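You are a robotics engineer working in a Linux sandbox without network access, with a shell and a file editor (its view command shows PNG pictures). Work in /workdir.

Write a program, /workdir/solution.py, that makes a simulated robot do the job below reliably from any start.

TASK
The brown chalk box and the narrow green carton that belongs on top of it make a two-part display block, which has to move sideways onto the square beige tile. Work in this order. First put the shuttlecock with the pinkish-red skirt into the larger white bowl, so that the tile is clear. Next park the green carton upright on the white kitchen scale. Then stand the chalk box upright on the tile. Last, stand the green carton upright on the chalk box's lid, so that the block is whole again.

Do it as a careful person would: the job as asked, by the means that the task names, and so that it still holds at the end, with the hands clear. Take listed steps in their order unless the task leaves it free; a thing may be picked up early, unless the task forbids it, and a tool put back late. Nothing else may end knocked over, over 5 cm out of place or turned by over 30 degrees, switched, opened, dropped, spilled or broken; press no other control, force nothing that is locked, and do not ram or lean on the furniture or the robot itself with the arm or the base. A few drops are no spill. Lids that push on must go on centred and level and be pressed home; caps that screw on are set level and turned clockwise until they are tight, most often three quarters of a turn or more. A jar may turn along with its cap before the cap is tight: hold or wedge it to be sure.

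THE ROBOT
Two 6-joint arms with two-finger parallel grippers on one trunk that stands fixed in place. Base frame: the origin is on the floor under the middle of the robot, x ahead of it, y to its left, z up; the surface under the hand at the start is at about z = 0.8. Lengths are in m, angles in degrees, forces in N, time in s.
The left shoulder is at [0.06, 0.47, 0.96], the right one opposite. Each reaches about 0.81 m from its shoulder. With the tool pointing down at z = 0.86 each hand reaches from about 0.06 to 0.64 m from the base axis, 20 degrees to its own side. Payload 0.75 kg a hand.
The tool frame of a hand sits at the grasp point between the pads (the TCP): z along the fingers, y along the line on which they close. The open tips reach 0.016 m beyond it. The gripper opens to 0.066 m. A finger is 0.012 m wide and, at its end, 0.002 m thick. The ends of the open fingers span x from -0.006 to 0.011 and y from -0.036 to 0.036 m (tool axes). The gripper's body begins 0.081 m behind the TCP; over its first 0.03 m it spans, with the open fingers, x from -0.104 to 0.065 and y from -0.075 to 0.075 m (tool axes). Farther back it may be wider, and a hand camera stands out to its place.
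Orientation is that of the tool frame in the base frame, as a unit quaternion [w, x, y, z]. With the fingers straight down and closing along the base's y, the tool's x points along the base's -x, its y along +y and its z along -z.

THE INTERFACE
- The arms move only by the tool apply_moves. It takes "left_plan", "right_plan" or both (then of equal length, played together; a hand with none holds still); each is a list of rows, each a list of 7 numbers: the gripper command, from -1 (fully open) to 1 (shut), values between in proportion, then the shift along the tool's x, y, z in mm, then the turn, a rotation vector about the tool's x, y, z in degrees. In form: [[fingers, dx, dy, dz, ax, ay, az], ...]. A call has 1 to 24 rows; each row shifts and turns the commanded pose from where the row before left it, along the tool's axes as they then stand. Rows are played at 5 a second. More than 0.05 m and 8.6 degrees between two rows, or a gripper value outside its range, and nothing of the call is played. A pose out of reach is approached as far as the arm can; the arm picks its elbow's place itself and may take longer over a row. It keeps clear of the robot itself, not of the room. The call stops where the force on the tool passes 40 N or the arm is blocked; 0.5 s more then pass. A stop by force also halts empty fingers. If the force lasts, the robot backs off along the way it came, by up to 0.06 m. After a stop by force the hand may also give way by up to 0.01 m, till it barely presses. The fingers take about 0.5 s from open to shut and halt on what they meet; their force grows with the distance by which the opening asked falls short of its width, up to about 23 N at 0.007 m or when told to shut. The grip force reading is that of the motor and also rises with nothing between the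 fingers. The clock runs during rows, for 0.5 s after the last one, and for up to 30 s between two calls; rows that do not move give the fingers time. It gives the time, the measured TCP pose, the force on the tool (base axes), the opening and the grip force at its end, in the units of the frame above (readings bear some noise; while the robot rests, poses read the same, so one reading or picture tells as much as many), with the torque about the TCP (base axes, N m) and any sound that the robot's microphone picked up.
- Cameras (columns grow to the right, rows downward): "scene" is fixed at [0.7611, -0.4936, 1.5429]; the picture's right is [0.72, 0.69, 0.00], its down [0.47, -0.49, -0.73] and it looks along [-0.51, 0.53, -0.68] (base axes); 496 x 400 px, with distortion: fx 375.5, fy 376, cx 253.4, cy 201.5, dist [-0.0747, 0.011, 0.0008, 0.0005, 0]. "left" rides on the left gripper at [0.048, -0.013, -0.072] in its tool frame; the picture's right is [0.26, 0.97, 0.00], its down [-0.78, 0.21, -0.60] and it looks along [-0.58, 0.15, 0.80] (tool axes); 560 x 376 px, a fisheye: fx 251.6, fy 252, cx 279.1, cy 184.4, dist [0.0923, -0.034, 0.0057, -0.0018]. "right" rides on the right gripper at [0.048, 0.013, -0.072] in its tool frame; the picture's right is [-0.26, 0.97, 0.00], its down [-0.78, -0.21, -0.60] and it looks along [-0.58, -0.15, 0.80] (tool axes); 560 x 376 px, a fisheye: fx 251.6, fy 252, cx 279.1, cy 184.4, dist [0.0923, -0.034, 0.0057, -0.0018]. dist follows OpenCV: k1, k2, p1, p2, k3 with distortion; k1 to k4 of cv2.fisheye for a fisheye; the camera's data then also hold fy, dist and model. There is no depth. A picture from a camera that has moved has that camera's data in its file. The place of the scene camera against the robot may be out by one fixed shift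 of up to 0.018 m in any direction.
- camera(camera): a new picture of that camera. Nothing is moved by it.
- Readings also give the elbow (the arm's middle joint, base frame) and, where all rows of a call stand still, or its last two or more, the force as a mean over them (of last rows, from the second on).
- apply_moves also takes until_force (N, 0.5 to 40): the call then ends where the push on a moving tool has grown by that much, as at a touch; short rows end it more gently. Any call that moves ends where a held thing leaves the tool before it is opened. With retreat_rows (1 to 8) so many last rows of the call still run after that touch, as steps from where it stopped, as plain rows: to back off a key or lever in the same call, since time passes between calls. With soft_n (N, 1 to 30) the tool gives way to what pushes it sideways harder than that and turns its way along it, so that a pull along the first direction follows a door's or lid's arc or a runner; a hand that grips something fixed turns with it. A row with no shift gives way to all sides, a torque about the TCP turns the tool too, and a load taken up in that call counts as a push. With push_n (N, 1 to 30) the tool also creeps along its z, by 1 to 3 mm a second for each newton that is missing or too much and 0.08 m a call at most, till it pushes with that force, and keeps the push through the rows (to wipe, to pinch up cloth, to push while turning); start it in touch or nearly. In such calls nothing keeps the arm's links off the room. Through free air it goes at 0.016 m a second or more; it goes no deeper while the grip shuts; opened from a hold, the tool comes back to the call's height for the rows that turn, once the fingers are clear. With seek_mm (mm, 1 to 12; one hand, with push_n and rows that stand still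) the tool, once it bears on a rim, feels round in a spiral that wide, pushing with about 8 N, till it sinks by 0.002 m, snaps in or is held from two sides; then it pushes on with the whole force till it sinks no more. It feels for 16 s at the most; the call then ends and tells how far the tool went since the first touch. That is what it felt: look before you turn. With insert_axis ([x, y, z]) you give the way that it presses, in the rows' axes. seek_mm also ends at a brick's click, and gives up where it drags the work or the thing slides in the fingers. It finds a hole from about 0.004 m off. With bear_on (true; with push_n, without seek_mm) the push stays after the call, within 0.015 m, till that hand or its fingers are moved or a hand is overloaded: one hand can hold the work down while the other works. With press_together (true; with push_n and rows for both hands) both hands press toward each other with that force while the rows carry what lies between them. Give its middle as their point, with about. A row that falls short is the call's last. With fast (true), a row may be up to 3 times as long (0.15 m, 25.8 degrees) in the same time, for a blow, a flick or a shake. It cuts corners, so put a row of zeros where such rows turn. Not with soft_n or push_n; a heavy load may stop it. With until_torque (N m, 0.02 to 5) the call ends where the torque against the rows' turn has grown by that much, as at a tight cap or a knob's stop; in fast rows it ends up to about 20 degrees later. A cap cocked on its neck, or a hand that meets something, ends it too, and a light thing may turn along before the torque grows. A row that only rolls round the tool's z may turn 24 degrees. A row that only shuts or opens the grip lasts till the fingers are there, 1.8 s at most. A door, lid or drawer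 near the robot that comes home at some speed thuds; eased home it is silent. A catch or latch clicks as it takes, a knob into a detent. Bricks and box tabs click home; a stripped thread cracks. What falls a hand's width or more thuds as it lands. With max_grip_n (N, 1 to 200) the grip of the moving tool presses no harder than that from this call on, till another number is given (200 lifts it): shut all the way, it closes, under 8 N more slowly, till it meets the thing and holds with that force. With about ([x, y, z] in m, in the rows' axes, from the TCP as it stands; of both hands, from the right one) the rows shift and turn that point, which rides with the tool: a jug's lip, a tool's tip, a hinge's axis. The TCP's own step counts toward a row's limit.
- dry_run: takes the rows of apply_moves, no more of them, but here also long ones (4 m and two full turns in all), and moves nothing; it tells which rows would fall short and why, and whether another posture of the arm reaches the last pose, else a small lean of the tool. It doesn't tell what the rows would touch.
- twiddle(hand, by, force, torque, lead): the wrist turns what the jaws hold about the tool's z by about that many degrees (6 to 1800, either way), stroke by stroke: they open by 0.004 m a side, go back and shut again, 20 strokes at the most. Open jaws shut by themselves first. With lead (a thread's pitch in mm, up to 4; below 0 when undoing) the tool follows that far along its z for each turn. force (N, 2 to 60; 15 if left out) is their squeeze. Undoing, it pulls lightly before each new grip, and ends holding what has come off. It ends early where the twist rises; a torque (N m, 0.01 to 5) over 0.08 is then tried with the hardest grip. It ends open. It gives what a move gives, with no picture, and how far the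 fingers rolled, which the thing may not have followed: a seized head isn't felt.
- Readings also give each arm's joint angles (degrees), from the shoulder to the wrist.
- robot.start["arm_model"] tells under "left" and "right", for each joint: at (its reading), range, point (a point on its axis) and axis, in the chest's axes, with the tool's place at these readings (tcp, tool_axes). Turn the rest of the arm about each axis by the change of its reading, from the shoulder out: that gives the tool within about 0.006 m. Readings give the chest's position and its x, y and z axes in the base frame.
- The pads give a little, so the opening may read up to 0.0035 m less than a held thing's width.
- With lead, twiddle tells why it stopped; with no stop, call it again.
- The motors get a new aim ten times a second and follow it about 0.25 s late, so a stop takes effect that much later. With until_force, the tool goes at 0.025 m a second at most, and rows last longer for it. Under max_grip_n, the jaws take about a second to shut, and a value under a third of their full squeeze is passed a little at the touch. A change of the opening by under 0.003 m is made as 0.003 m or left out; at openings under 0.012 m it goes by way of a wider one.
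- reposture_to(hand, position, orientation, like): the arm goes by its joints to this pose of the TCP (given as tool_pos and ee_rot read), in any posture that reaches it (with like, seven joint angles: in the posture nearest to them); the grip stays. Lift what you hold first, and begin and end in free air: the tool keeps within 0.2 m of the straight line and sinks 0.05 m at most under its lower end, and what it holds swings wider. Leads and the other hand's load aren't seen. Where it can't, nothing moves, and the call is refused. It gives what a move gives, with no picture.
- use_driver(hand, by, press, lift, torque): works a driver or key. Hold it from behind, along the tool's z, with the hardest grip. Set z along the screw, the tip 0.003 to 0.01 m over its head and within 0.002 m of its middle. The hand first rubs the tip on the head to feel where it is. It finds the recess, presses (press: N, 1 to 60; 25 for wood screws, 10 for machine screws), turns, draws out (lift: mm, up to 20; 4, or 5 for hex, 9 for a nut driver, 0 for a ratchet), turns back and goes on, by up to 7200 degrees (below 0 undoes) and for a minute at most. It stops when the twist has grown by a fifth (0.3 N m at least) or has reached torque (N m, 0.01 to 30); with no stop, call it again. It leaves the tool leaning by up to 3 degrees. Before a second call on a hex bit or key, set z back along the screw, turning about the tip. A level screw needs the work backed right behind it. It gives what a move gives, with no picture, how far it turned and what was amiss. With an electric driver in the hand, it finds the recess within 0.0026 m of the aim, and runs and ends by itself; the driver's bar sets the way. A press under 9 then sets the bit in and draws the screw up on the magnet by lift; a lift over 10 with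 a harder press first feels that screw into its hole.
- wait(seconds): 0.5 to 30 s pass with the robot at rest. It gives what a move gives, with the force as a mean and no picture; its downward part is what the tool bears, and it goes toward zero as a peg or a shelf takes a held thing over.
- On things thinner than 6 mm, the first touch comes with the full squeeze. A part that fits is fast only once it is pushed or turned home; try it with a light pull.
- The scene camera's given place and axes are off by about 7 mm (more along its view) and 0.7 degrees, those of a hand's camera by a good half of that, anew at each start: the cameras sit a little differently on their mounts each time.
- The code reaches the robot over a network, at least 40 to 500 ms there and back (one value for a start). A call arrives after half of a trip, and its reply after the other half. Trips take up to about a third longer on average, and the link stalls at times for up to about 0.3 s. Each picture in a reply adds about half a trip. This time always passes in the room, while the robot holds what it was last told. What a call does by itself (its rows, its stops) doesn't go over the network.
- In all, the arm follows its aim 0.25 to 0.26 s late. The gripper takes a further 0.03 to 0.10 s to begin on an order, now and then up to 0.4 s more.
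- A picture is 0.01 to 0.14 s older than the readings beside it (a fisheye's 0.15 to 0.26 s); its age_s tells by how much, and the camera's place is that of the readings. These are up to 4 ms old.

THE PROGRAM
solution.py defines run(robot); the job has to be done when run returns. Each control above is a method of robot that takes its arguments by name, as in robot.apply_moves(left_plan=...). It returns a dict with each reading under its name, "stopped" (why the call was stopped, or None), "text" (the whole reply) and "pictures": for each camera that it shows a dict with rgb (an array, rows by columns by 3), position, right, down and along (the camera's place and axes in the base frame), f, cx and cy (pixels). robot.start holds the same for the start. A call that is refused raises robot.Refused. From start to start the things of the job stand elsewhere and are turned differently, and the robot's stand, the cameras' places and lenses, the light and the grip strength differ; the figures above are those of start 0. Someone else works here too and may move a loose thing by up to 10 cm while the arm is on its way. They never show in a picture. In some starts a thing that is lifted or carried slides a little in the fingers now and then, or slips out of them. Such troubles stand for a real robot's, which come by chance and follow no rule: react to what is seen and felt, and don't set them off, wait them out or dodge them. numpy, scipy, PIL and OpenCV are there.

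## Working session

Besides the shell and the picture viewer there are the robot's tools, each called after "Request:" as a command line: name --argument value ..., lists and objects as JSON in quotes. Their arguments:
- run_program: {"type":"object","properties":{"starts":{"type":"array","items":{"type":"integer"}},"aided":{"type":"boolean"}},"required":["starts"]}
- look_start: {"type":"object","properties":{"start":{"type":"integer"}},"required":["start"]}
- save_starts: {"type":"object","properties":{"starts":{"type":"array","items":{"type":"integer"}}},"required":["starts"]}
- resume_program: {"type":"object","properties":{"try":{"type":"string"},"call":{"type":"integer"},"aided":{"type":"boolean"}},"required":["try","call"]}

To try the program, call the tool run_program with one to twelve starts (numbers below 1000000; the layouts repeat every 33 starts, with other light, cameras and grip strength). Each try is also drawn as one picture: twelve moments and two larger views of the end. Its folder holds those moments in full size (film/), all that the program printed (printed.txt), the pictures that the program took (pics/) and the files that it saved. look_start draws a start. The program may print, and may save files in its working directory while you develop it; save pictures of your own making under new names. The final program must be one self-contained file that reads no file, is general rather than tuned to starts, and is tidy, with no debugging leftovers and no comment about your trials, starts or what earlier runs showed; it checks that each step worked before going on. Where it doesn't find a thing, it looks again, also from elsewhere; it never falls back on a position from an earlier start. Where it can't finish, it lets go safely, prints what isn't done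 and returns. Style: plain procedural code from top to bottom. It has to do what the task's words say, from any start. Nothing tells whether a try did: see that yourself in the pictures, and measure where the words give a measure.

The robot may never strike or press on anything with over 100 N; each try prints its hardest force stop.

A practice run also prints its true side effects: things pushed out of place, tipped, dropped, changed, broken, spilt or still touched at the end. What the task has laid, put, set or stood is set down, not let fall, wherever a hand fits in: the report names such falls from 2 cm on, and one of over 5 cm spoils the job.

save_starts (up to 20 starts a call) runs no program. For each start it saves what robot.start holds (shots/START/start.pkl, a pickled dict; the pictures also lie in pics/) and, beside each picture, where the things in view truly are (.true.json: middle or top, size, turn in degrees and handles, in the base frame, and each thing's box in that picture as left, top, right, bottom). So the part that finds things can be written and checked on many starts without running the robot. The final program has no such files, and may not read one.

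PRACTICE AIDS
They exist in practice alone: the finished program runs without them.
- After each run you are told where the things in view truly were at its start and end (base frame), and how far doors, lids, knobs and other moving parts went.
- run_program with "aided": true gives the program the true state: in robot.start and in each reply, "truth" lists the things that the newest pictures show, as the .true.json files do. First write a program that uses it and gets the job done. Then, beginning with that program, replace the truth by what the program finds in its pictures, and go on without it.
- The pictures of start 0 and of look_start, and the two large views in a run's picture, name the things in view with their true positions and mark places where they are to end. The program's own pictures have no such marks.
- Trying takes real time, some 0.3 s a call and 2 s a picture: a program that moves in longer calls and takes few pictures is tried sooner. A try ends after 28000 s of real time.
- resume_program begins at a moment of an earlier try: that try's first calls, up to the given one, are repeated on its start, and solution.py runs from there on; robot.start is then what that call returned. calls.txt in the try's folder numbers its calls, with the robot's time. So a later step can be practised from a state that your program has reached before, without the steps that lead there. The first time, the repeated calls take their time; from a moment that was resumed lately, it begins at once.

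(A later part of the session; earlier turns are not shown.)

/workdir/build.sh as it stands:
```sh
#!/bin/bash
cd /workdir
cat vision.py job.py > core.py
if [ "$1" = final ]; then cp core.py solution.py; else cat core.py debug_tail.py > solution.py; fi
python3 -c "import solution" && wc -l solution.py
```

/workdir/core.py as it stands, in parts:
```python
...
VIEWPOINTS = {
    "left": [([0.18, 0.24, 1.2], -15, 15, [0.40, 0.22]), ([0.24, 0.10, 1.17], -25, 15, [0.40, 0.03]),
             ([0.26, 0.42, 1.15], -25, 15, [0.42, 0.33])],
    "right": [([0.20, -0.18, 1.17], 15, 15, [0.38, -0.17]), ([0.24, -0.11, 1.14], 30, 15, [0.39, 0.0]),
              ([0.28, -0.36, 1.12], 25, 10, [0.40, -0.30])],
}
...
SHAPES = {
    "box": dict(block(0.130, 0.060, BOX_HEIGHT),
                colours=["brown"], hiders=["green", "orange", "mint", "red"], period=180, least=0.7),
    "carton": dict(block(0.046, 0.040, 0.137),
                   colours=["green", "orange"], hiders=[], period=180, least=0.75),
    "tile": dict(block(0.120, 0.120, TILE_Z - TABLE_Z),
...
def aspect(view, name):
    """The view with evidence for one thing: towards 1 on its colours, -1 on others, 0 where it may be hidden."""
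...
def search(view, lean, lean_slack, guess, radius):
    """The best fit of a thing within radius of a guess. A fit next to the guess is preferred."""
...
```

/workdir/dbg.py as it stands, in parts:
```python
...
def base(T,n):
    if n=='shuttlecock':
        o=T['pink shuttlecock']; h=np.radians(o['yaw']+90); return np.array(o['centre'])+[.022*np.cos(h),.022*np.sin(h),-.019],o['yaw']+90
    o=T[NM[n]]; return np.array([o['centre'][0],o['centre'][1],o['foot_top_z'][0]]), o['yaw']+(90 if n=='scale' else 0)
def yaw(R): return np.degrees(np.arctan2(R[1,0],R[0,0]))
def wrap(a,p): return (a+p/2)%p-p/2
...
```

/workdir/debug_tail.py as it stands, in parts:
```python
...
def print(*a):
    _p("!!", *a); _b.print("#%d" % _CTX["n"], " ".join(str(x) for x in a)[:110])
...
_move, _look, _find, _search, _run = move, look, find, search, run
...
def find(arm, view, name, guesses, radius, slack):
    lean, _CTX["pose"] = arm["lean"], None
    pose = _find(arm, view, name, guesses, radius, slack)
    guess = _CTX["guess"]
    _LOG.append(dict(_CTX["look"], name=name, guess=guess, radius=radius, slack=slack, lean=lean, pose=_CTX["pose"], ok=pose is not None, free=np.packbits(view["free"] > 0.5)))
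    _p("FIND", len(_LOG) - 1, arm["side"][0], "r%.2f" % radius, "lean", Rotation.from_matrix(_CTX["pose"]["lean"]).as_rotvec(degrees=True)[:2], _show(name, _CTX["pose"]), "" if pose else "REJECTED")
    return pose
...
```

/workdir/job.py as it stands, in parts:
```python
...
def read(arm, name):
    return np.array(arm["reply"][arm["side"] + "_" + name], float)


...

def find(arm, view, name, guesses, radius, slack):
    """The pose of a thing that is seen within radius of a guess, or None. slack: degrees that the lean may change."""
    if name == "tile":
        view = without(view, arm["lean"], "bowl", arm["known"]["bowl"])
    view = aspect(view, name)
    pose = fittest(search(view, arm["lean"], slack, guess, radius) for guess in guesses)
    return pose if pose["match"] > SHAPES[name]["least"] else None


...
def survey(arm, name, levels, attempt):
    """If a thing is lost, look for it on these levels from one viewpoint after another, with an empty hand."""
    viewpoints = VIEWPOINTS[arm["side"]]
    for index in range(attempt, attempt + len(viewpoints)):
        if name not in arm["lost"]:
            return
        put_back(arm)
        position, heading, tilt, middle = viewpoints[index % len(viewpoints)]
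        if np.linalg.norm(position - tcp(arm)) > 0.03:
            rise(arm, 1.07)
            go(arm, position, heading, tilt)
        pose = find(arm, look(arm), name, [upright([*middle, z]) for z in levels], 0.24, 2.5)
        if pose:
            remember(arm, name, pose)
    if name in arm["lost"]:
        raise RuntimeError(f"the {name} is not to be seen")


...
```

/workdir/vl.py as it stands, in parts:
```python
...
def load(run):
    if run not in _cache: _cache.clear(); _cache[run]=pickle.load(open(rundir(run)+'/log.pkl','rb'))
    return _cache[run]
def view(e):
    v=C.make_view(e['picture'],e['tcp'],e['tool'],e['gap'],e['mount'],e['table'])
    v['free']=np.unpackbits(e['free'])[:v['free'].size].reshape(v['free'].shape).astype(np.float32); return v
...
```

View /workdir/v/a.png

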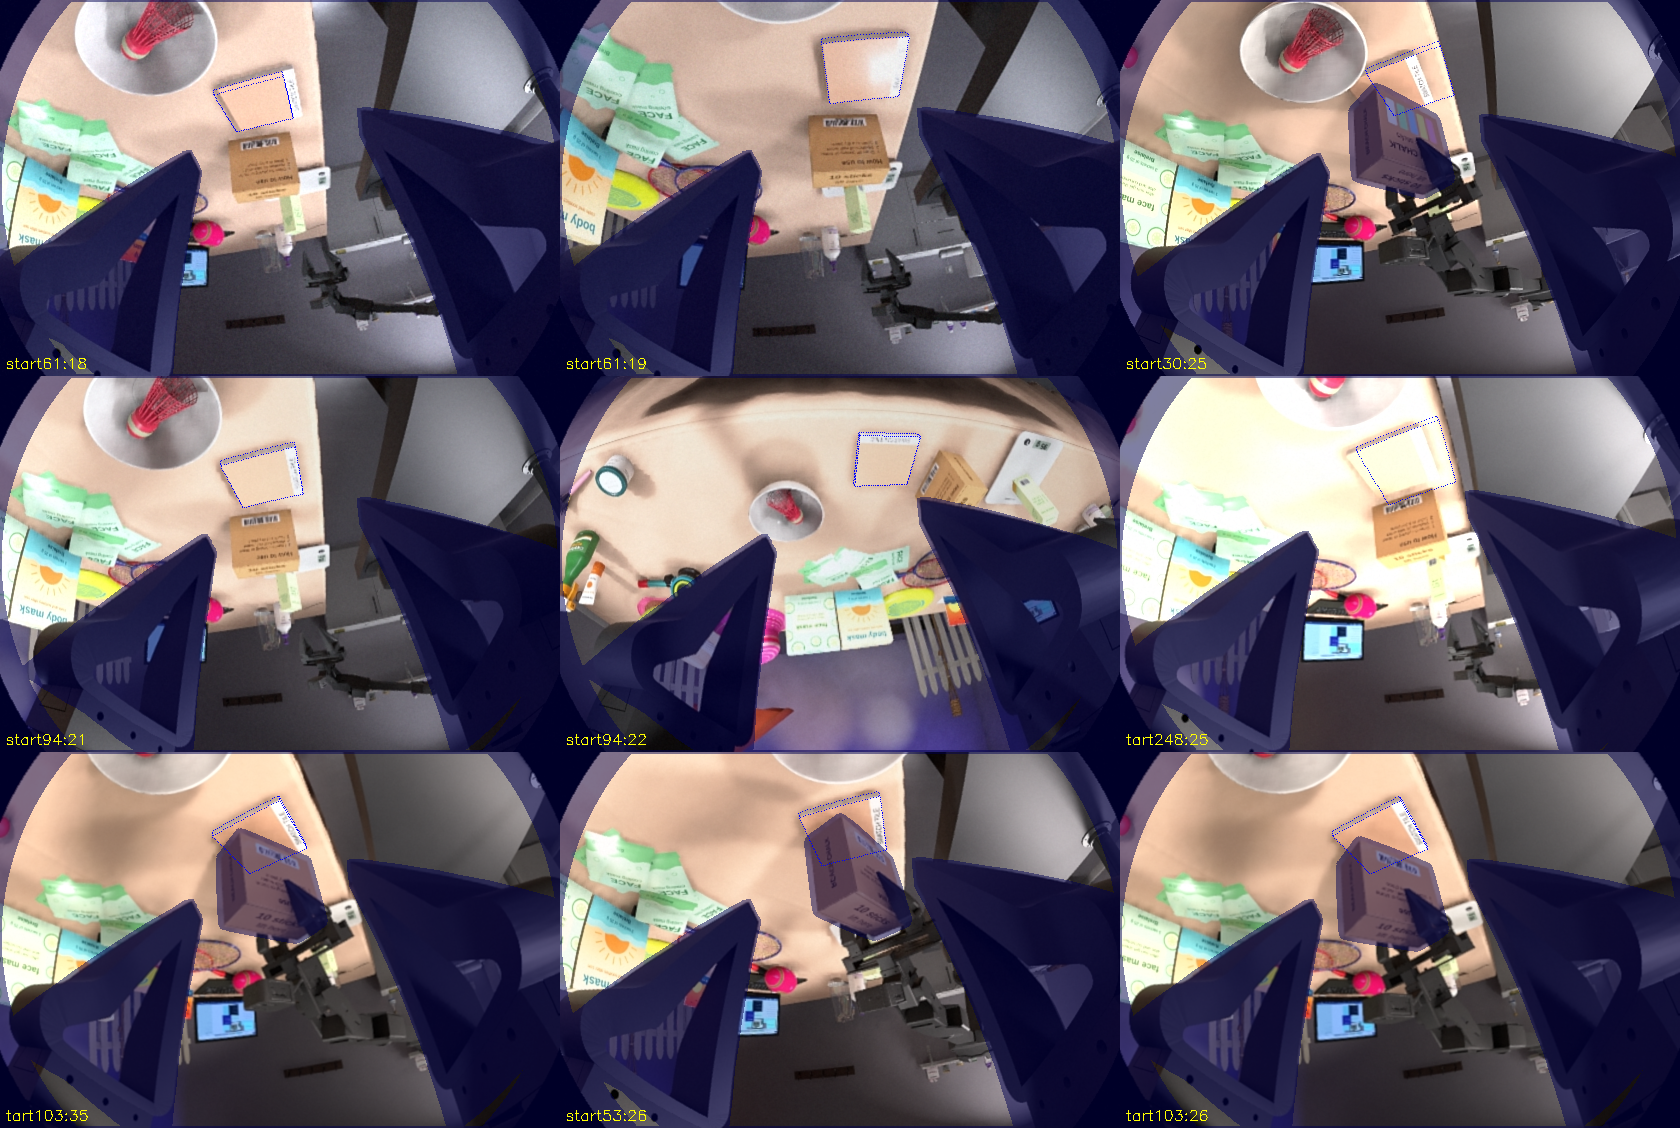

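```bash
cd /workdir && cp job.py job_035.py && python3 - <<'EOF'
s=open('job.py').read()
a='''def find(arm, view, name, guesses, radius, slack):
    """The pose of a thing that is seen within radius of a guess, or None. slack: degrees that the lean may change."""
'''
b='''def find(arm, view, name, guesses, radius, slack, leeway=0.0):
    """The pose of a thing that is seen within radius of a guess, or None.

    slack: degrees by which the lean may change; leeway: by how much the fit may fall short of the usual.
    """
'''
assert s.count(a)==1; s=s.replace(a,b)
a='''    return pose if pose["match"] > SHAPES[name]["least"] else None'''
b='''    return pose if pose["match"] > SHAPES[name]["least"] - leeway else None'''
assert s.count(a)==1; s=s.replace(a,b)
a='''    viewpoints = VIEWPOINTS[arm["side"]]
'''
b='''    viewpoints = VIEWPOINTS[arm["side"]]
    leeway = 0.07 if name == "tile" else 0.0  # it is faint from above, and a closer look follows
'''
assert s.count(a)==1; s=s.replace(a,b)
a='''for z in levels], 0.24, 2.5)'''
b='''for z in levels], 0.24, 2.5, leeway)'''
assert s.count(a)==1; s=s.replace(a,b)
open('job.py','w').write(s)
s=open('debug_tail.py').read()
s=s.replace('def find(arm, view, name, guesses, radius, slack):','def find(arm, view, name, guesses, radius, slack, *more):').replace('_find(arm, view, name, guesses, radius, slack)','_find(arm, view, name, guesses, radius, slack, *more)')
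open('debug_tail.py','w').write(s)
EOF
diff job_035.py job.py; ./build.sh; awk 'length>120' core.py
```

```text
148,149c148,152
< def find(arm, view, name, guesses, radius, slack):
<     """The pose of a thing that is seen within radius of a guess, or None. slack: degrees that the lean may change."""
---
> def find(arm, view, name, guesses, radius, slack, leeway=0.0):
>     """The pose of a thing that is seen within radius of a guess, or None.
> 
>     slack: degrees by which the lean may change; leeway: by how much the fit may fall short of the usual.
>     """
154c157
<     return pose if pose["match"] > SHAPES[name]["least"] else None
---
>     return pose if pose["match"] > SHAPES[name]["least"] - leeway else None
313a317
>     leeway = 0.07 if name == "tile" else 0.0  # it is faint from above, and a closer look follows
322c326
<         pose = find(arm, look(arm), name, [upright([*middle, z]) for z in levels], 0.24, 2.5)
---
>         pose = find(arm, look(arm), name, [upright([*middle, z]) for z in levels], 0.24, 2.5, leeway)
981 solution.py
```

Request:
run_program --starts '[248,104,94,61]' --aided true

```text
start 248: the program ran to its end; ended at 234 s after 169 calls; force stops 0; side effects: none; picture: runs/036_start248/film.png
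truly, at the start (base frame, m): pink shuttlecock middle [0.261, -0.062, 0.831], turned -84.0 degrees; mixing bowl middle [0.29, -0.239, 0.834], turned 20.0 degrees; gel carton middle [0.323, 0.094, 0.986], turned -180.0 degrees; kitchen scale pan top [0.318, 0.35, 0.818], turned -90.0 degrees; chalk box middle [0.323, 0.094, 0.858], turned -180.0 degrees; swatch tile middle [0.3, -0.03, 0.806], turned -90.0 degrees; chalk box lid middle [0.323, 0.095, 0.918], turned to -0.0 degrees (shut 0.0, open 170.0); gel carton lid middle [0.323, 0.095, 1.055], turned to -0.0 degrees (shut 0.0, open 170.0); kitchen scale tare button middle [0.214, 0.295, 0.819], slid to -0.0 (shut 0.0, open 0.002); kitchen scale middle [0.3, 0.35, 0.809], turned -90.0 degrees
truly, at the end (base frame, m): pink shuttlecock middle [0.289, -0.235, 0.838], turned -100.0 degrees; mixing bowl middle [0.29, -0.239, 0.834], turned 20.0 degrees; gel carton middle [0.301, -0.045, 0.998], turned -152.0 degrees; kitchen scale pan top [0.318, 0.35, 0.818], turned -90.0 degrees; chalk box middle [0.302, -0.042, 0.87], turned 117.0 degrees; swatch tile middle [0.3, -0.031, 0.806], turned -90.0 degrees; chalk box lid middle [0.302, -0.042, 0.93], turned to -0.0 degrees (shut 0.0, open 170.0); gel carton lid middle [0.3, -0.044, 1.067], turned to -0.0 degrees (shut 0.0, open 170.0); kitchen scale tare button middle [0.214, 0.295, 0.819], slid to -0.0 (shut 0.0, open 0.002); kitchen scale middle [0.3, 0.35, 0.809], turned -90.0 degrees; blue shuttlecock middle [0.605, -0.368, 0.821], turned 25.0 degrees
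truly, parts that move: chalk box lid turns from 0 (shut) to 170 (open) degrees: -0 at the start, -0 to -0 on the way, -0 at the end; gel carton lid turns from 0 (shut) to 170 (open) degrees: -0 at the start, -0 to -0 on the way, -0 at the end; kitchen scale tare button slides from 0 (shut) to 2 (open) mm: -0 at the start, -0 to -0 on the way, -0 at the end; after sun lotion pump bottle pump slides from 0 (shut) to 13 (open) mm: -0 at the start, -0 to -0 on the way, -0 at the end
#169 Done.

start 104: the program ran to its end; ended at 350 s after 198 calls; force stops 0; side effects: none; picture: runs/036_start104/film.png
truly, at the start (base frame, m): pink shuttlecock middle [0.361, -0.012, 0.831], turned -84.0 degrees; mixing bowl middle [0.464, -0.2, 0.834], turned -87.0 degrees; gel carton middle [0.381, 0.195, 0.986], turned 42.0 degrees; kitchen scale pan top [0.418, 0.4, 0.818], turned -90.0 degrees; chalk box middle [0.381, 0.195, 0.858], turned 42.0 degrees; swatch tile middle [0.4, 0.02, 0.806], turned -90.0 degrees; chalk box lid middle [0.381, 0.195, 0.918], turned to -0.0 degrees (shut 0.0, open 170.0); gel carton lid middle [0.381, 0.195, 1.055], turned to -0.0 degrees (shut 0.0, open 170.0); kitchen scale tare button middle [0.314, 0.345, 0.819], slid to -0.0 (shut 0.0, open 0.002); kitchen scale middle [0.4, 0.4, 0.809], turned -90.0 degrees
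truly, at the end (base frame, m): pink shuttlecock middle [0.455, -0.202, 0.839], turned -130.0 degrees; mixing bowl middle [0.461, -0.2, 0.834], turned -86.0 degrees; gel carton middle [0.402, 0.01, 0.998], turned 31.0 degrees; kitchen scale pan top [0.418, 0.4, 0.818], turned -90.0 degrees; chalk box middle [0.4, 0.005, 0.87], turned -57.0 degrees; swatch tile middle [0.4, 0.019, 0.806], turned -90.0 degrees; chalk box lid middle [0.4, 0.005, 0.93], turned to -0.0 degrees (shut 0.0, open 170.0); gel carton lid middle [0.403, 0.009, 1.067], turned to -0.0 degrees (shut 0.0, open 170.0); kitchen scale tare button middle [0.314, 0.345, 0.819], slid to -0.0 (shut 0.0, open 0.002); lid middle [0.355, -0.52, 0.848], turned -90.0 degrees; blue shuttlecock middle [0.705, -0.318, 0.821], turned 25.0 degrees; aloe gel jar middle [0.355, -0.52, 0.825], turned -90.0 degrees; kitchen scale middle [0.4, 0.4, 0.809], turned -90.0 degrees
truly, parts that move: chalk box lid turns from 0 (shut) to 170 (open) degrees: -0 at the start, -0 to -0 on the way, -0 at the end; gel carton lid turns from 0 (shut) to 170 (open) degrees: -0 at the start, -0 to -0 on the way, -0 at the end; kitchen scale tare button slides from 0 (shut) to 2 (open) mm: -0 at the start, -0 to -0 on the way, -0 at the end; water mist bottle trigger turns from 0 (shut) to 20 (open) degrees: -0 at the start, -0 to -0 on the way, -0 at the end
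#6 put shuttlecock in bowl: the shuttlecock is not where it was
#198 Done.

start 94: the program ran to its end; ended at 283 s after 184 calls; force stops 0; side effects: none; picture: runs/036_start94/film.png
truly, at the start (base frame, m): pink shuttlecock middle [0.361, -0.062, 0.831], turned -84.0 degrees; mixing bowl middle [0.483, -0.233, 0.834], turned -84.0 degrees; gel carton middle [0.44, 0.105, 0.986], turned 171.0 degrees; kitchen scale pan top [0.418, 0.35, 0.818], turned -90.0 degrees; chalk box middle [0.44, 0.105, 0.858], turned 171.0 degrees; swatch tile middle [0.4, -0.03, 0.806], turned -90.0 degrees; chalk box lid middle [0.44, 0.105, 0.918], turned to -0.0 degrees (shut 0.0, open 170.0); gel carton lid middle [0.44, 0.106, 1.055], turned to -0.0 degrees (shut 0.0, open 170.0); kitchen scale tare button middle [0.314, 0.295, 0.819], slid to -0.0 (shut 0.0, open 0.002); kitchen scale middle [0.4, 0.35, 0.809], turned -90.0 degrees
truly, at the end (base frame, m): pink shuttlecock middle [0.489, -0.229, 0.838], turned -102.0 degrees; mixing bowl middle [0.483, -0.233, 0.834], turned -84.0 degrees; gel carton middle [0.408, -0.043, 0.998], turned 128.0 degrees; kitchen scale pan top [0.418, 0.35, 0.818], turned -90.0 degrees; chalk box middle [0.404, -0.037, 0.87], turned 128.0 degrees; swatch tile middle [0.4, -0.03, 0.806], turned -90.0 degrees; chalk box lid middle [0.405, -0.037, 0.93], turned to -0.0 degrees (shut 0.0, open 170.0); gel carton lid middle [0.408, -0.043, 1.067], turned to -0.0 degrees (shut 0.0, open 170.0); kitchen scale tare button middle [0.314, 0.295, 0.819], slid to -0.0 (shut 0.0, open 0.002); blue shuttlecock middle [0.705, -0.368, 0.821], turned 25.0 degrees; kitchen scale middle [0.4, 0.35, 0.809], turned -90.0 degrees
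truly, parts that move: chalk box lid turns from 0 (shut) to 170 (open) degrees: -0 at the start, -0 to -0 on the way, -0 at the end; gel carton lid turns from 0 (shut) to 170 (open) degrees: -0 at the start, -0 to -0 on the way, -0 at the end; kitchen scale tare button slides from 0 (shut) to 2 (open) mm: -0 at the start, -0 to -0 on the way, -0 at the end; after sun lotion pump bottle pump slides from 0 (shut) to 13 (open) mm: -0 at the start, -0 to -0 on the way, -0 at the end
#184 Done.

start 61: the program ran to its end; ended at 237 s after 188 calls; force stops 0; side effects: none; picture: runs/036_start61/film.png
truly, at the start (base frame, m): pink shuttlecock middle [0.361, -0.062, 0.831], turned -84.0 degrees; mixing bowl middle [0.483, -0.233, 0.834], turned -84.0 degrees; gel carton middle [0.44, 0.105, 0.986], turned 171.0 degrees; kitchen scale pan top [0.418, 0.35, 0.818], turned -90.0 degrees; chalk box middle [0.44, 0.105, 0.858], turned 171.0 degrees; swatch tile middle [0.4, -0.03, 0.806], turned -90.0 degrees; chalk box lid middle [0.44, 0.105, 0.918], turned to -0.0 degrees (shut 0.0, open 170.0); gel carton lid middle [0.44, 0.106, 1.055], turned to -0.0 degrees (shut 0.0, open 170.0); kitchen scale tare button middle [0.314, 0.295, 0.819], slid to -0.0 (shut 0.0, open 0.002); kitchen scale middle [0.4, 0.35, 0.809], turned -90.0 degrees
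truly, at the end (base frame, m): pink shuttlecock middle [0.487, -0.228, 0.838], turned -108.0 degrees; mixing bowl middle [0.483, -0.233, 0.834], turned -84.0 degrees; gel carton middle [0.407, -0.039, 0.998], turned 128.0 degrees; kitchen scale pan top [0.418, 0.35, 0.818], turned -90.0 degrees; chalk box middle [0.404, -0.037, 0.87], turned 129.0 degrees; swatch tile middle [0.4, -0.03, 0.806], turned -90.0 degrees; chalk box lid middle [0.405, -0.036, 0.93], turned to -0.0 degrees (shut 0.0, open 170.0); gel carton lid middle [0.408, -0.039, 1.067], turned to -0.0 degrees (shut 0.0, open 170.0); kitchen scale tare button middle [0.314, 0.295, 0.819], slid to -0.0 (shut 0.0, open 0.002); blue shuttlecock middle [0.705, -0.368, 0.821], turned 25.0 degrees; lid middle [0.355, -0.57, 0.848], turned -90.0 degrees; aloe gel jar middle [0.355, -0.57, 0.825], turned -90.0 degrees; kitchen scale middle [0.4, 0.35, 0.809], turned -90.0 degrees
truly, parts that move: chalk box lid turns from 0 (shut) to 170 (open) degrees: -0 at the start, -0 to -0 on the way, -0 at the end; gel carton lid turns from 0 (shut) to 170 (open) degrees: -0 at the start, -0 to -0 on the way, -0 at the end; kitchen scale tare button slides from 0 (shut) to 2 (open) mm: -0 at the start, -0 to -0 on the way, -0 at the end
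#188 Done.
```

```bash
cd /workdir && grep -E "FIND.*(tile|REJ)|!!" runs/036_start248/log.txt runs/036_start94/log.txt runs/036_start61/log.txt | cut -c6-160; echo; head -60 runs/036_start104/log.txt | cut -c1-160; grep -E "FIND|!!" runs/036_start104/log.txt | tail -42 | cut -c1-140
```

```text
036_start248/log.txt:FIND 16 r r0.12 lean [ 0.7 -2.2] tile [304 -30 799] -1/0 e0.98 f0.11 sh1.00 m1.02 err [4 1 -1] -1 
036_start248/log.txt:FIND 22 r r0.12 lean [ 0.7 -2.2] tile [304 -31 798] -1/0 e0.80 f0.28 sh1.00 m1.01 err [4 0 -2] -1 
036_start248/log.txt:FIND 24 r r0.12 lean [ 0.7 -2.2] tile [304 -30 798] 89/0 e0.93 f0.55 sh0.55 m1.25 err [4 1 -2] -1 
036_start248/log.txt:!! Done.
036_start94/log.txt:FIND 14 l r0.12 lean [-4.5  0.5] scale [399 364 794] -6/0 e0.93 f0.82 sh0.05 m0.52 err [-1 14 -6] -6 REJECTED
036_start94/log.txt:FIND 16 l r0.12 lean [-3.4 -0.9] scale [404 347 793] 173/0 e1.00 f0.51 sh0.09 m0.37 err [4 -3 -7] -7 REJECTED
036_start94/log.txt:FIND 19 r r0.12 lean [-6.4 -1.5] tile [418 -29 804] -4/0 e0.96 f0.75 sh1.00 m1.18 err [18 1 4] -4 
036_start94/log.txt:FIND 20 r r0.12 lean [-6.2 -2.4] tile [418 -27 807] 87/0 e0.95 f0.84 sh1.00 m1.27 err [18 3 7] -3 
036_start94/log.txt:FIND 26 r r0.12 lean [-6.2 -2.4] tile [418 -27 807] 87/0 e0.98 f0.84 sh1.00 m1.30 err [18 3 7] -3 
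036_start94/log.txt:FIND 28 r r0.12 lean [-6.2 -2.4] tile [418 -27 807] 87/0 e0.98 f0.89 sh0.67 m1.30 err [18 3 7] -3 
036_start94/log.txt:!! Done.
036_start61/log.txt:FIND 18 r r0.12 lean [-5.6 -1.9] tile [417 -29 805] 176/0 e0.98 f0.93 sh1.00 m1.20 err [17 1 5] -4 
036_start61/log.txt:FIND 19 r r0.12 lean [-5.6 -3. ] tile [419 -28 806] 177/0 e0.98 f0.78 sh1.00 m1.30 err [19 2 6] -3 
036_start61/log.txt:FIND 26 r r0.12 lean [-5.3 -3. ] tile [419 -27 807] -3/0 e0.99 f0.91 sh1.00 m1.31 err [19 3 7] -3 
036_start61/log.txt:FIND 28 r r0.12 lean [-5.4 -3. ] tile [419 -27 807] -3/0 e0.98 f0.90 sh0.65 m1.30 err [19 3 7] -3 
036_start61/log.txt:!! Done.

 mv l #1 [-113 41 84] -> [180 236 1198] F [4 -9 7] g65.9 J [83 -13 107 52] N0 
 mv r #2 [-87 -137 55] -> [200 -179 1168] F [5 12 10] g65.9 J [81 -13 100 54] N0 
FIND 0 r r0.24 lean [1.2 5.6] bowl [460 -207 798] 91/0 e0.99 f0.32 sh1.00 m1.12 err [-4 -7 -2] -0 
FIND 1 r r0.24 lean [7.9 1.1] shuttlecock [438 49 809] 21/0 e0.79 f0.95 sh1.00 m1.01 err [56 54 -3] 2 
 mv r #5 [206 211 -209] -> [403 30 964] F [-13 -26 -6] g65.9 J [48 -25 74 44] N0 
FIND 2 r r0.12 lean [8.2 0.9] shuttlecock [448 -20 813] -28/0 e0.40 f-0.41 sh0.61 m0.22 err [66 -15 1] -47 REJECTED
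!! put shuttlecock in bowl: the shuttlecock is not where it was
 mv r #7 [0 0 0] -> [403 30 965] F [-10 -21 -5] g65.9 J [48 -25 74 44] N0 
 mv r #8 [0 0 0] -> [404 30 965] F [-10 -18 -3] g65.9 J [48 -25 74 44] N0 
 mv r #9 [-42 -61 147] -> [367 -30 1092] F [1 0 -7] g65.9 J [49 -24 89 39] N0 
 mv r #10 [-1 -2 20] -> [363 -34 1123] F [-5 -13 -12] g65.9 J [43 -24 93 37] N0 
 mv r #11 [-98 -141 0] -> [265 -170 1127] F [5 12 8] g65.9 J [92 -26 84 47] N0 
 mv r #12 [179 -48 -159] -> [440 -222 972] F [-14 -10 -5] g65.9 J [87 -7 71 5] N0 
FIND 3 r r0.12 lean [3.7 3. ] bowl [465 -199 800] -5/0 e0.93 f0.34 sh0.96 m1.14 err [1 1 0] 0 
 mv r #14 [0 0 110] -> [442 -221 1075] F [-11 -8 -10] g65.9 J [67 -7 92 2] N0 
 mv r #15 [-202 111 65] -> [241 -110 1137] F [2 3 -4] g65.9 J [72 -14 96 37] N0 
FIND 4 r r0.24 lean [4.2 5.1] shuttlecock [397 15 798] 19/0 e0.85 f0.89 sh1.00 m1.17 err [15 20 -14] 0 
 mv r #17 [127 115 -188] -> [365 4 960] F [-10 -19 -2] g65.9 J [62 -21 72 49] N0 
FIND 5 r r0.12 lean [4.  6.4] shuttlecock [383 6 807] 21/0 e0.77 f0.98 sh0.56 m1.09 err [2 11 -5] 2 
 mv r #19 [14 0 -73] -> [381 10 892] F [1 5 6] g65.9 J [68 -24 60 51] N0 
FIND 6 r r0.12 lean [3.9 7.1] shuttlecock [383 4 811] 21/0 e0.72 f0.98 sh0.54 m1.04 err [1 9 -1] 2 
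 mv r #21 [2 -5 -28] -> [384 5 865] F [2 5 5] g65.9 J [71 -25 56 53] N0 
 mv r #22 [-1 -1 -8] -> [384 4 856] F [1 4 5] g65.9 J [72 -25 55 54] N0 
 mv r #23 [-1 0 -6] -> [384 4 850] F [2 4 5] g65.9 J [72 -25 54 54] N0 
 mv r #24 [0 1 -16] -> [384 4 834] F [1 2 7] g65.9 J [72 -26 52 55] N0 
 mv r #25 [0 0 0] -> [382 6 834] F [-1 1 5] g32.6 J [72 -26 52 56] N12 
 mv r #26 [0 0 52] -> [378 -3 857] F [1 1 -7] g32.6 J [71 -24 58 52] N16  {shuttl [356 -19 855] -86/84}
 mv r #27 [0 0 29] -> [380 -2 886] F [-1 -2 -8] g32.6 J [68 -24 62 50] N16  {shuttl [357 -17 884] -85/84}
 mv r #28 [0 0 49] -> [380 0 934] F [-1 -1 -9] g32.6 J [63 -22 69 47] N16  {shuttl [357 -15 932] -85/84}
 mv r #29 [-12 -97 29] -> [368 -93 975] F [8 17 1] g32.6 J [88 -22 62 46] N16  {shuttl [343 -107 972] -83/85}
FIND 7 r r0.12 lean [3.7 5.1] bowl [506 -306 799] 83/0 e0.60 f0.25 sh1.00 m0.64 err [42 -106 -1] 0 REJECTED
 mv r #31 [54 -293 56] -> [424 -387 1034] F [12 5 3] g32.6 J [112 -2 55 -6] N17  {shuttl [402 -397 1034] -68/90}
FIND 8 r r0.12 lean [4.9 4. ] bowl [452 -196 794] 0/0 e0.73 f0.30 sh0.98 m0.92 err [-12 4 -6] 0 
 mv r #33 [50 200 -119] -> [470 -191 922] F [-11 -11 -2] g32.6 J [94 -16 48 27] N16  {shuttl [446 -205 921] -86/85}
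FIND 9 r r0.12 lean [4.8 3.7] bowl [482 -97 794] 12/0 e0.42 f0.29 sh0.68 m0.54 err [18 103 -6] 0 REJECTED
 mv r #35 [-115 97 36] -> [357 -93 944] F [0 -2 -8] g32.6 J [91 -20 60 46] N16  {shuttl [332 -107 944] -93/82}
FIND 10 r r0.12 lean [7.2 2.6] bowl [495 -272 793] 97/0 e0.62 f0.33 sh0.95 m0.70 err [31 -72 -7] 0 REJECTED
 mv r #37 [52 -290 80] -> [411 -381 1027] F [9 4 -2] g32.6 J [113 -4 58 -4] N16  {shuttl [388 -390 1028] -82/86}
FIND 11 r r0.12 lean [4.6 5.3] bowl [448 -198 792] -5/0 e0.74 f0.31 sh1.00 m0.93 err [-16 2 -8] 0 
 mv r #39 [59 191 -114] -> [466 -194 923] F [-11 -10 0] g32.6 J [96 -16 47 27] N16  {shuttl [443 -208 922] -84/86}
FIND 12 r r0.12 lean [4.2 5.8] bowl [477 -108 793] 10/0 e0.51 f0.30 sh0.65 m0.60 err [13 92 -7] 0 REJECTED
 mv r #41 [4 4 -60] -> [473 -185 869] F [2 1 5] g32.6 J [98 -20 39 31] N16  {shuttl [451 -201 868] -82/86}
 mv r #42 [-3 -5 -36] -> [473 -187 835] F [4 3 7] g32.6 J [101 -23 33 36] N15  {shuttl [454 -203 843] -130/67} {bowl [461 -200 834] -86/0}
 mv r #43 [0 0 0] -> [471 -188 833] F [3 2 5] g46.2 J [101 -23 33 36] N0  {shuttl [455 -202 839] -130/64}
 mv r #44 [-29 -3 66] -> [441 -194 882] F [12 9 -5] g46.2 J [104 -20 40 34] N0 
 mv r #45 [-12 -11 80] -> [426 -205 958] F [-1 0 -9] g65.9 J [92 -10 65 23] N0 
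FIND 13 r r0.12 lean [3.5 3.7] bowl [463 -198 800] 12/0 e0.87 f0.29 sh0.97 m1.04 err [2 2 0] -0 
FIND 14 l r0.24 lean [ 2.9 -5.1] scale [410 400 799] -0/0 e0.88 f0.15 sh1.00 m0.93 err [10 0 -1] -0 
FIND 15 l r0.24 lean [ 2.6 -2.1] box [366 188 796] 46/0 e0.63 f0.40 sh1.00 m0.78 err [-15 -7 -4] 4 
 mv l #49 [114 22 -73] -> [292 265 1133] F [-1 -2 8] g65.9 J [102 6 78 -5] N0 
FIND 16 l r0.12 lean [ 4.7 -1.4] carton [374 194 923] 44/0 e0.90 f0.48 sh1.00 m1.18 err [-7 -1 5] 2 
 mv l #51 [54 -42 -23] -> [344 223 1105] F [-10 7 -8] g65.9 J [98 8 71 -9] N0 
FIND 17 l r0.12 lean [ 4.4 -1.8] carton [378 192 924] 43/0 e0.99 f0.72 sh1.00 m1.31 err [-3 -3 6] 1 
 mv l #53 [24 -19 -11] -> [367 204 1094] F [-11 9 -7] g65.9 J [94 8 70 -10] N0 
FIND 18 l r0.12 lean [ 3.5 -2.8] carton [380 191 925] 43/0 e0.97 f0.77 sh0.98 m1.29 err [-1 -4 7] 1 
 mv l #55 [12 -13 -15] -> [381 191 1079] F [-10 8 -6] g65.9 J [93 8 67 -10] N0 
 mv l #56 [-1 0 -6] -> [382 188 1078] F [4 -2 8] g65.9 J [93 8 66 -10] N0 
 mv l #57 [-3 3 -12] -> [381 190 1062] F [5 -5 8] g65.9 J [96 8 63 -10] N0 
 mv l #58 [-1 1 -3] -> [380 190 1056] F [8 -6 7] g65.9 J [97 8 63 -10] N0 
 mv l #59 [0 1 -4] -> [379 191 1052] F [7 -7 8] g65.9 J [98 9 62 -11] N0 
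FIND 5 r r0.12 lean [4.  6.4] shuttlecock [383 6 807] 21/0 e0.77 f0.98 sh0.56 m1.09 err [2 11 -5] 2 
FIND 6 r r0.12 lean [3.9 7.1] shuttlecock [383 4 811] 21/0 e0.72 f0.98 sh0.54 m1.04 err [1 9 -1] 2 
FIND 7 r r0.12 lean [3.7 5.1] bowl [506 -306 799] 83/0 e0.60 f0.25 sh1.00 m0.64 err [42 -106 -1] 0 REJECTED
FIND 8 r r0.12 lean [4.9 4. ] bowl [452 -196 794] 0/0 e0.73 f0.30 sh0.98 m0.92 err [-12 4 -6] 0 
FIND 9 r r0.12 lean [4.8 3.7] bowl [482 -97 794] 12/0 e0.42 f0.29 sh0.68 m0.54 err [18 103 -6] 0 REJECTED
FIND 10 r r0.12 lean [7.2 2.6] bowl [495 -272 793] 97/0 e0.62 f0.33 sh0.95 m0.70 err [31 -72 -7] 0 REJECTED
FIND 11 r r0.12 lean [4.6 5.3] bowl [448 -198 792] -5/0 e0.74 f0.31 sh1.00 m0.93 err [-16 2 -8] 0 
FIND 12 r r0.12 lean [4.2 5.8] bowl [477 -108 793] 10/0 e0.51 f0.30 sh0.65 m0.60 err [13 92 -7] 0 REJECTED
FIND 13 r r0.12 lean [3.5 3.7] bowl [463 -198 800] 12/0 e0.87 f0.29 sh0.97 m1.04 err [2 2 0] -0 
FIND 14 l r0.24 lean [ 2.9 -5.1] scale [410 400 799] -0/0 e0.88 f0.15 sh1.00 m0.93 err [10 0 -1] -0 
FIND 15 l r0.24 lean [ 2.6 -2.1] box [366 188 796] 46/0 e0.63 f0.40 sh1.00 m0.78 err [-15 -7 -4] 4 
FIND 16 l r0.12 lean [ 4.7 -1.4] carton [374 194 923] 44/0 e0.90 f0.48 sh1.00 m1.18 err [-7 -1 5] 2 
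FIND 17 l r0.12 lean [ 4.4 -1.8] carton [378 192 924] 43/0 e0.99 f0.72 sh1.00 m1.31 err [-3 -3 6] 1 
FIND 18 l r0.12 lean [ 3.5 -2.8] carton [380 191 925] 43/0 e0.97 f0.77 sh0.98 m1.29 err [-1 -4 7] 1 
FIND 19 l r0.12 lean [2.3 1.8] scale [408 388 799] -177/0 e0.89 f0.18 sh0.44 m1.06 err [8 -12 -1] 3 
FIND 20 l r0.12 lean [2.3 2. ] scale [398 393 803] -175/0 e1.00 f0.53 sh0.19 m1.31 err [-2 -7 3] 5 
FIND 21 l r0.12 lean [3.6 1.9] carton [424 396 824] -148/0 e0.93 f0.58 sh1.00 m1.25 err [7 3 6] 2 
FIND 22 l r0.12 lean [2.5 2.6] scale [403 396 804] 3/0 e0.93 f0.11 sh0.65 m1.08 err [3 -4 4] 3 
FIND 23 r r0.12 lean [4.4 2. ] tile [406 8 801] 0/0 e0.79 f0.38 sh1.00 m0.94 err [6 -11 1] 0 REJECTED
FIND 24 r r0.24 lean [1.  5.6] tile [256 7 803] 75/0 e0.52 f0.72 sh1.00 m0.74 err [-144 -12 3] -15 REJECTED
FIND 25 r r0.24 lean [1.9 5.3] tile [401 20 795] -2/0 e0.82 f0.27 sh1.00 m1.03 err [1 1 -5] -2 
FIND 26 r r0.12 lean [4.  3.9] tile [380 11 792] 1/0 e0.83 f0.28 sh1.00 m1.04 err [-20 -8 -8] 1 
FIND 27 l r0.12 lean [ 3.4 -3. ] box [372 196 796] 43/0 e0.97 f0.81 sh0.99 m1.29 err [-9 1 -4] 1 
FIND 28 l r0.12 lean [ 4.5 -2.3] box [373 194 798] 44/0 e0.99 f0.65 sh0.70 m1.31 err [-8 -1 -2] 2 
FIND 29 l r0.12 lean [ 4.6 -2.2] box [373 194 799] 44/0 e1.00 f0.79 sh0.75 m1.32 err [-8 -1 -1] 2 
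FIND 30 l r0.12 lean [ 4.6 -2.8] box [375 195 798] 45/0 e0.97 f0.82 sh0.80 m1.29 err [-6 0 -2] 3 
FIND 31 l r0.12 lean [ 4.4 -2.4] box [373 194 799] 44/0 e1.00 f0.82 sh0.79 m1.32 err [-8 -1 -1] 2 
FIND 32 r r0.06 lean [4.  3.8] box [302 99 873] 123/3 e0.93 f0.90 sh0.69 m1.25 err [-17 -2 -5] -0 
FIND 33 r r0.12 lean [3.8 3.7] tile [381 8 793] -0/0 e0.87 f0.50 sh1.00 m1.17 err [-19 -11 -7] -0 
FIND 34 r r0.03 lean [3.9 3.7] box [382 11 847] -55/2 e0.85 f0.59 sh1.00 m1.17 err [-15 0 -10] 1 
FIND 35 r r0.12 lean [3.8 3.7] tile [382 9 792] 90/0 e0.87 f0.25 sh0.50 m1.07 err [-18 -10 -8] 0 
FIND 36 r r0.12 lean [3.5 2.3] box [391 6 798] -57/0 e0.83 f0.64 sh1.00 m1.15 err [-9 1 -14] 0 
FIND 37 r r0.12 lean [4.6 0.5] box [396 7 802] 124/0 e0.90 f0.69 sh1.00 m1.22 err [-4 2 -10] 1 
FIND 38 l r0.12 lean [3.2 2. ] carton [425 397 825] 32/0 e0.92 f0.57 sh1.00 m1.24 err [8 4 7] 2 
FIND 39 l r0.12 lean [4.1 1.9] carton [422 396 826] 33/0 e0.95 f0.60 sh0.92 m1.27 err [5 3 8] 3 
FIND 40 l r0.12 lean [4.2 1.8] carton [421 396 826] 33/0 e1.00 f0.73 sh0.87 m1.32 err [4 3 8] 3 
FIND 41 r r0.06 lean [4.6 0.6] carton [327 98 989] -146/4 e0.89 f0.65 sh1.00 m1.20 err [-3 -4 -7] 3 
FIND 42 r r0.12 lean [4.7 0.5] box [396 7 803] 124/0 e0.89 f0.72 sh1.00 m1.21 err [-4 2 -9] 1 
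FIND 43 r r0.03 lean [4.7 0.6] carton [396 5 962] -144/4 e0.83 f0.37 sh1.00 m1.07 err [-1 -2 -5] 4 
FIND 44 r r0.12 lean [4.8 0.5] box [396 8 802] 124/0 e0.96 f0.53 sh0.98 m1.27 err [-4 3 -10] 1 
FIND 45 r r0.12 lean [4.7 0.9] carton [397 8 923] -145/0 e0.90 f0.16 sh1.00 m1.03 err [-5 -2 -7] 4 
!! Done.
```

View /workdir/runs/036_start104/film.png

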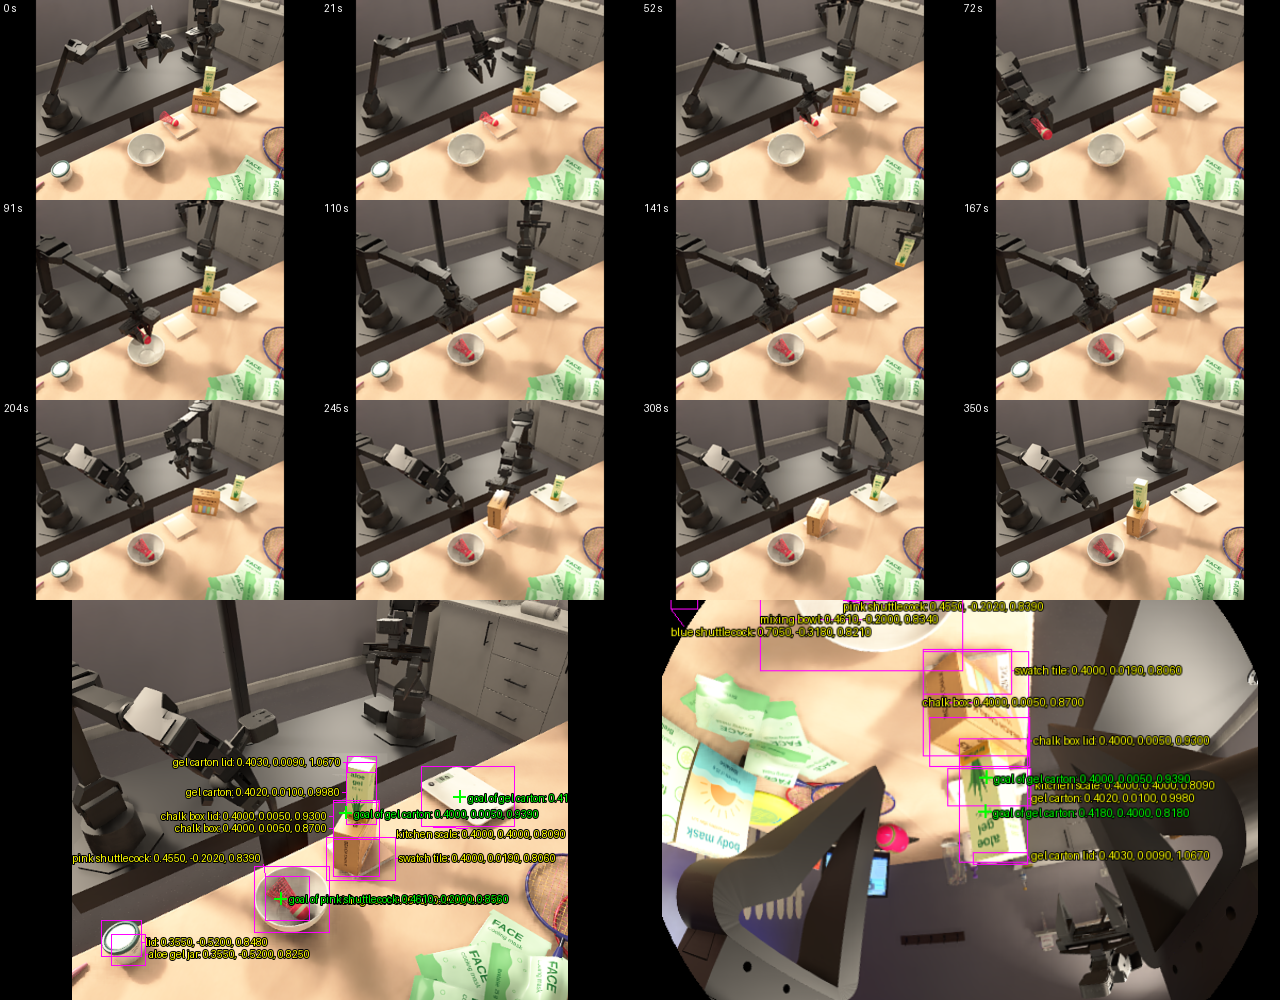

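```bash
cd /workdir && cat > sstat.py <<'EOF'
import os; os.environ['OMP_NUM_THREADS']=os.environ['OPENBLAS_NUM_THREADS']='1'
from vl import *
from multiprocessing import Pool
cv2.setNumThreads(1)
SL=[2.5,1.0,0.5,0.2]
def one(run):
    out=[]; L=load(run)
    if not L or 'side' not in L[0] or 'free' not in L[0]: return []
    for i,e in enumerate(L):
        if e['name']!='shuttlecock' or e['radius']<0.2: continue
        try: b,y=base(e['T'],'shuttlecock')
        except KeyError: continue
        v=C.aspect(view(e),'shuttlecock'); res=[]
        for s in SL:
            p=C.search(v,e['lean'],s,e['guess'],e['radius']); res.append((p['edges'],p['match'],np.linalg.norm((p['p']-b)[:2])*1e3,np.degrees(C.Rotation.from_matrix(p['lean']@e['lean'].T).magnitude()),abs(wrap(yaw(p['R'])-y-13,360))))
        out.append((f'{run}:{i}',np.array(res)))
    return out
runs=[os.path.basename(d) for d in sorted(glob.glob('/workdir/runs/*')) if os.path.exists(d+'/log.pkl')]
R=sum(Pool(2).map(one,runs,1),[]); A=np.array([r[1] for r in R]); print(len(A))
for k,s in enumerate(SL):
    a=A[:,k]; print(s,'err med %.1f p90 %.1f max %.1f | match min %.2f p5 %.2f | lean change med %.1f max %.1f | yaw max %.0f'%(np.median(a[:,2]),np.percentile(a[:,2],90),a[:,2].max(),a[:,1].min(),np.percentile(a[:,1],5),np.median(a[:,3]),a[:,3].max(),a[:,4].max()))
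for i in np.argsort(-A[:,:,2].max(1))[:14]: print(R[i][0],A[i,:,2].round().tolist(),A[i,:,1].round(2).tolist())
EOF
time timeout 575 python3 sstat.py
```

```text
111
2.5 err med 17.8 p90 36.9 max 80.8 | match min 0.93 p5 1.03 | lean change med 1.9 max 8.1 | yaw max 172
1.0 err med 9.9 p90 22.1 max 46.9 | match min 0.93 p5 1.04 | lean change med 0.4 max 2.5 | yaw max 172
0.5 err med 8.5 p90 21.7 max 49.8 | match min 0.94 p5 1.03 | lean change med 0.1 max 0.9 | yaw max 172
0.2 err med 8.6 p90 21.2 max 50.6 | match min 0.94 p5 1.02 | lean change med 0.0 max 0.1 | yaw max 172
036_start104:1 [81.0, 12.0, 4.0, 4.0] [1.01, 0.93, 0.94, 0.94]
031_start103:1 [51.0, 30.0, 29.0, 29.0] [1.11, 1.1, 1.1, 1.1]
016_start80:5 [46.0, 47.0, 50.0, 51.0] [1.15, 1.15, 1.16, 1.15]
016_start76:5 [49.0, 45.0, 44.0, 43.0] [1.11, 1.11, 1.11, 1.11]
035_start103:1 [48.0, 27.0, 27.0, 27.0] [1.12, 1.13, 1.13, 1.13]
012_start37:1 [48.0, 31.0, 30.0, 29.0] [1.1, 1.1, 1.09, 1.07]
025_start56:1 [42.0, 7.0, 6.0, 5.0] [1.04, 1.03, 1.04, 1.04]
019_start103:1 [41.0, 28.0, 28.0, 28.0] [1.13, 1.14, 1.13, 1.13]
015_start70:1 [40.0, 32.0, 29.0, 29.0] [1.11, 1.08, 1.09, 1.09]
017_start85:1 [40.0, 16.0, 15.0, 15.0] [1.07, 1.07, 1.06, 1.05]
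015_start52:1 [39.0, 15.0, 15.0, 14.0] [1.05, 1.08, 1.07, 1.05]
010_start14:1 [37.0, 17.0, 15.0, 15.0] [1.11, 1.1, 1.08, 1.07]
011_start19:1 [37.0, 18.0, 15.0, 14.0] [1.04, 1.06, 1.07, 1.05]
007_start4:1 [36.0, 31.0, 30.0, 29.0] [1.1, 1.11, 1.11, 1.11]
real	8m58.212s
user	16m30.317s
sys	1m10.258s
```

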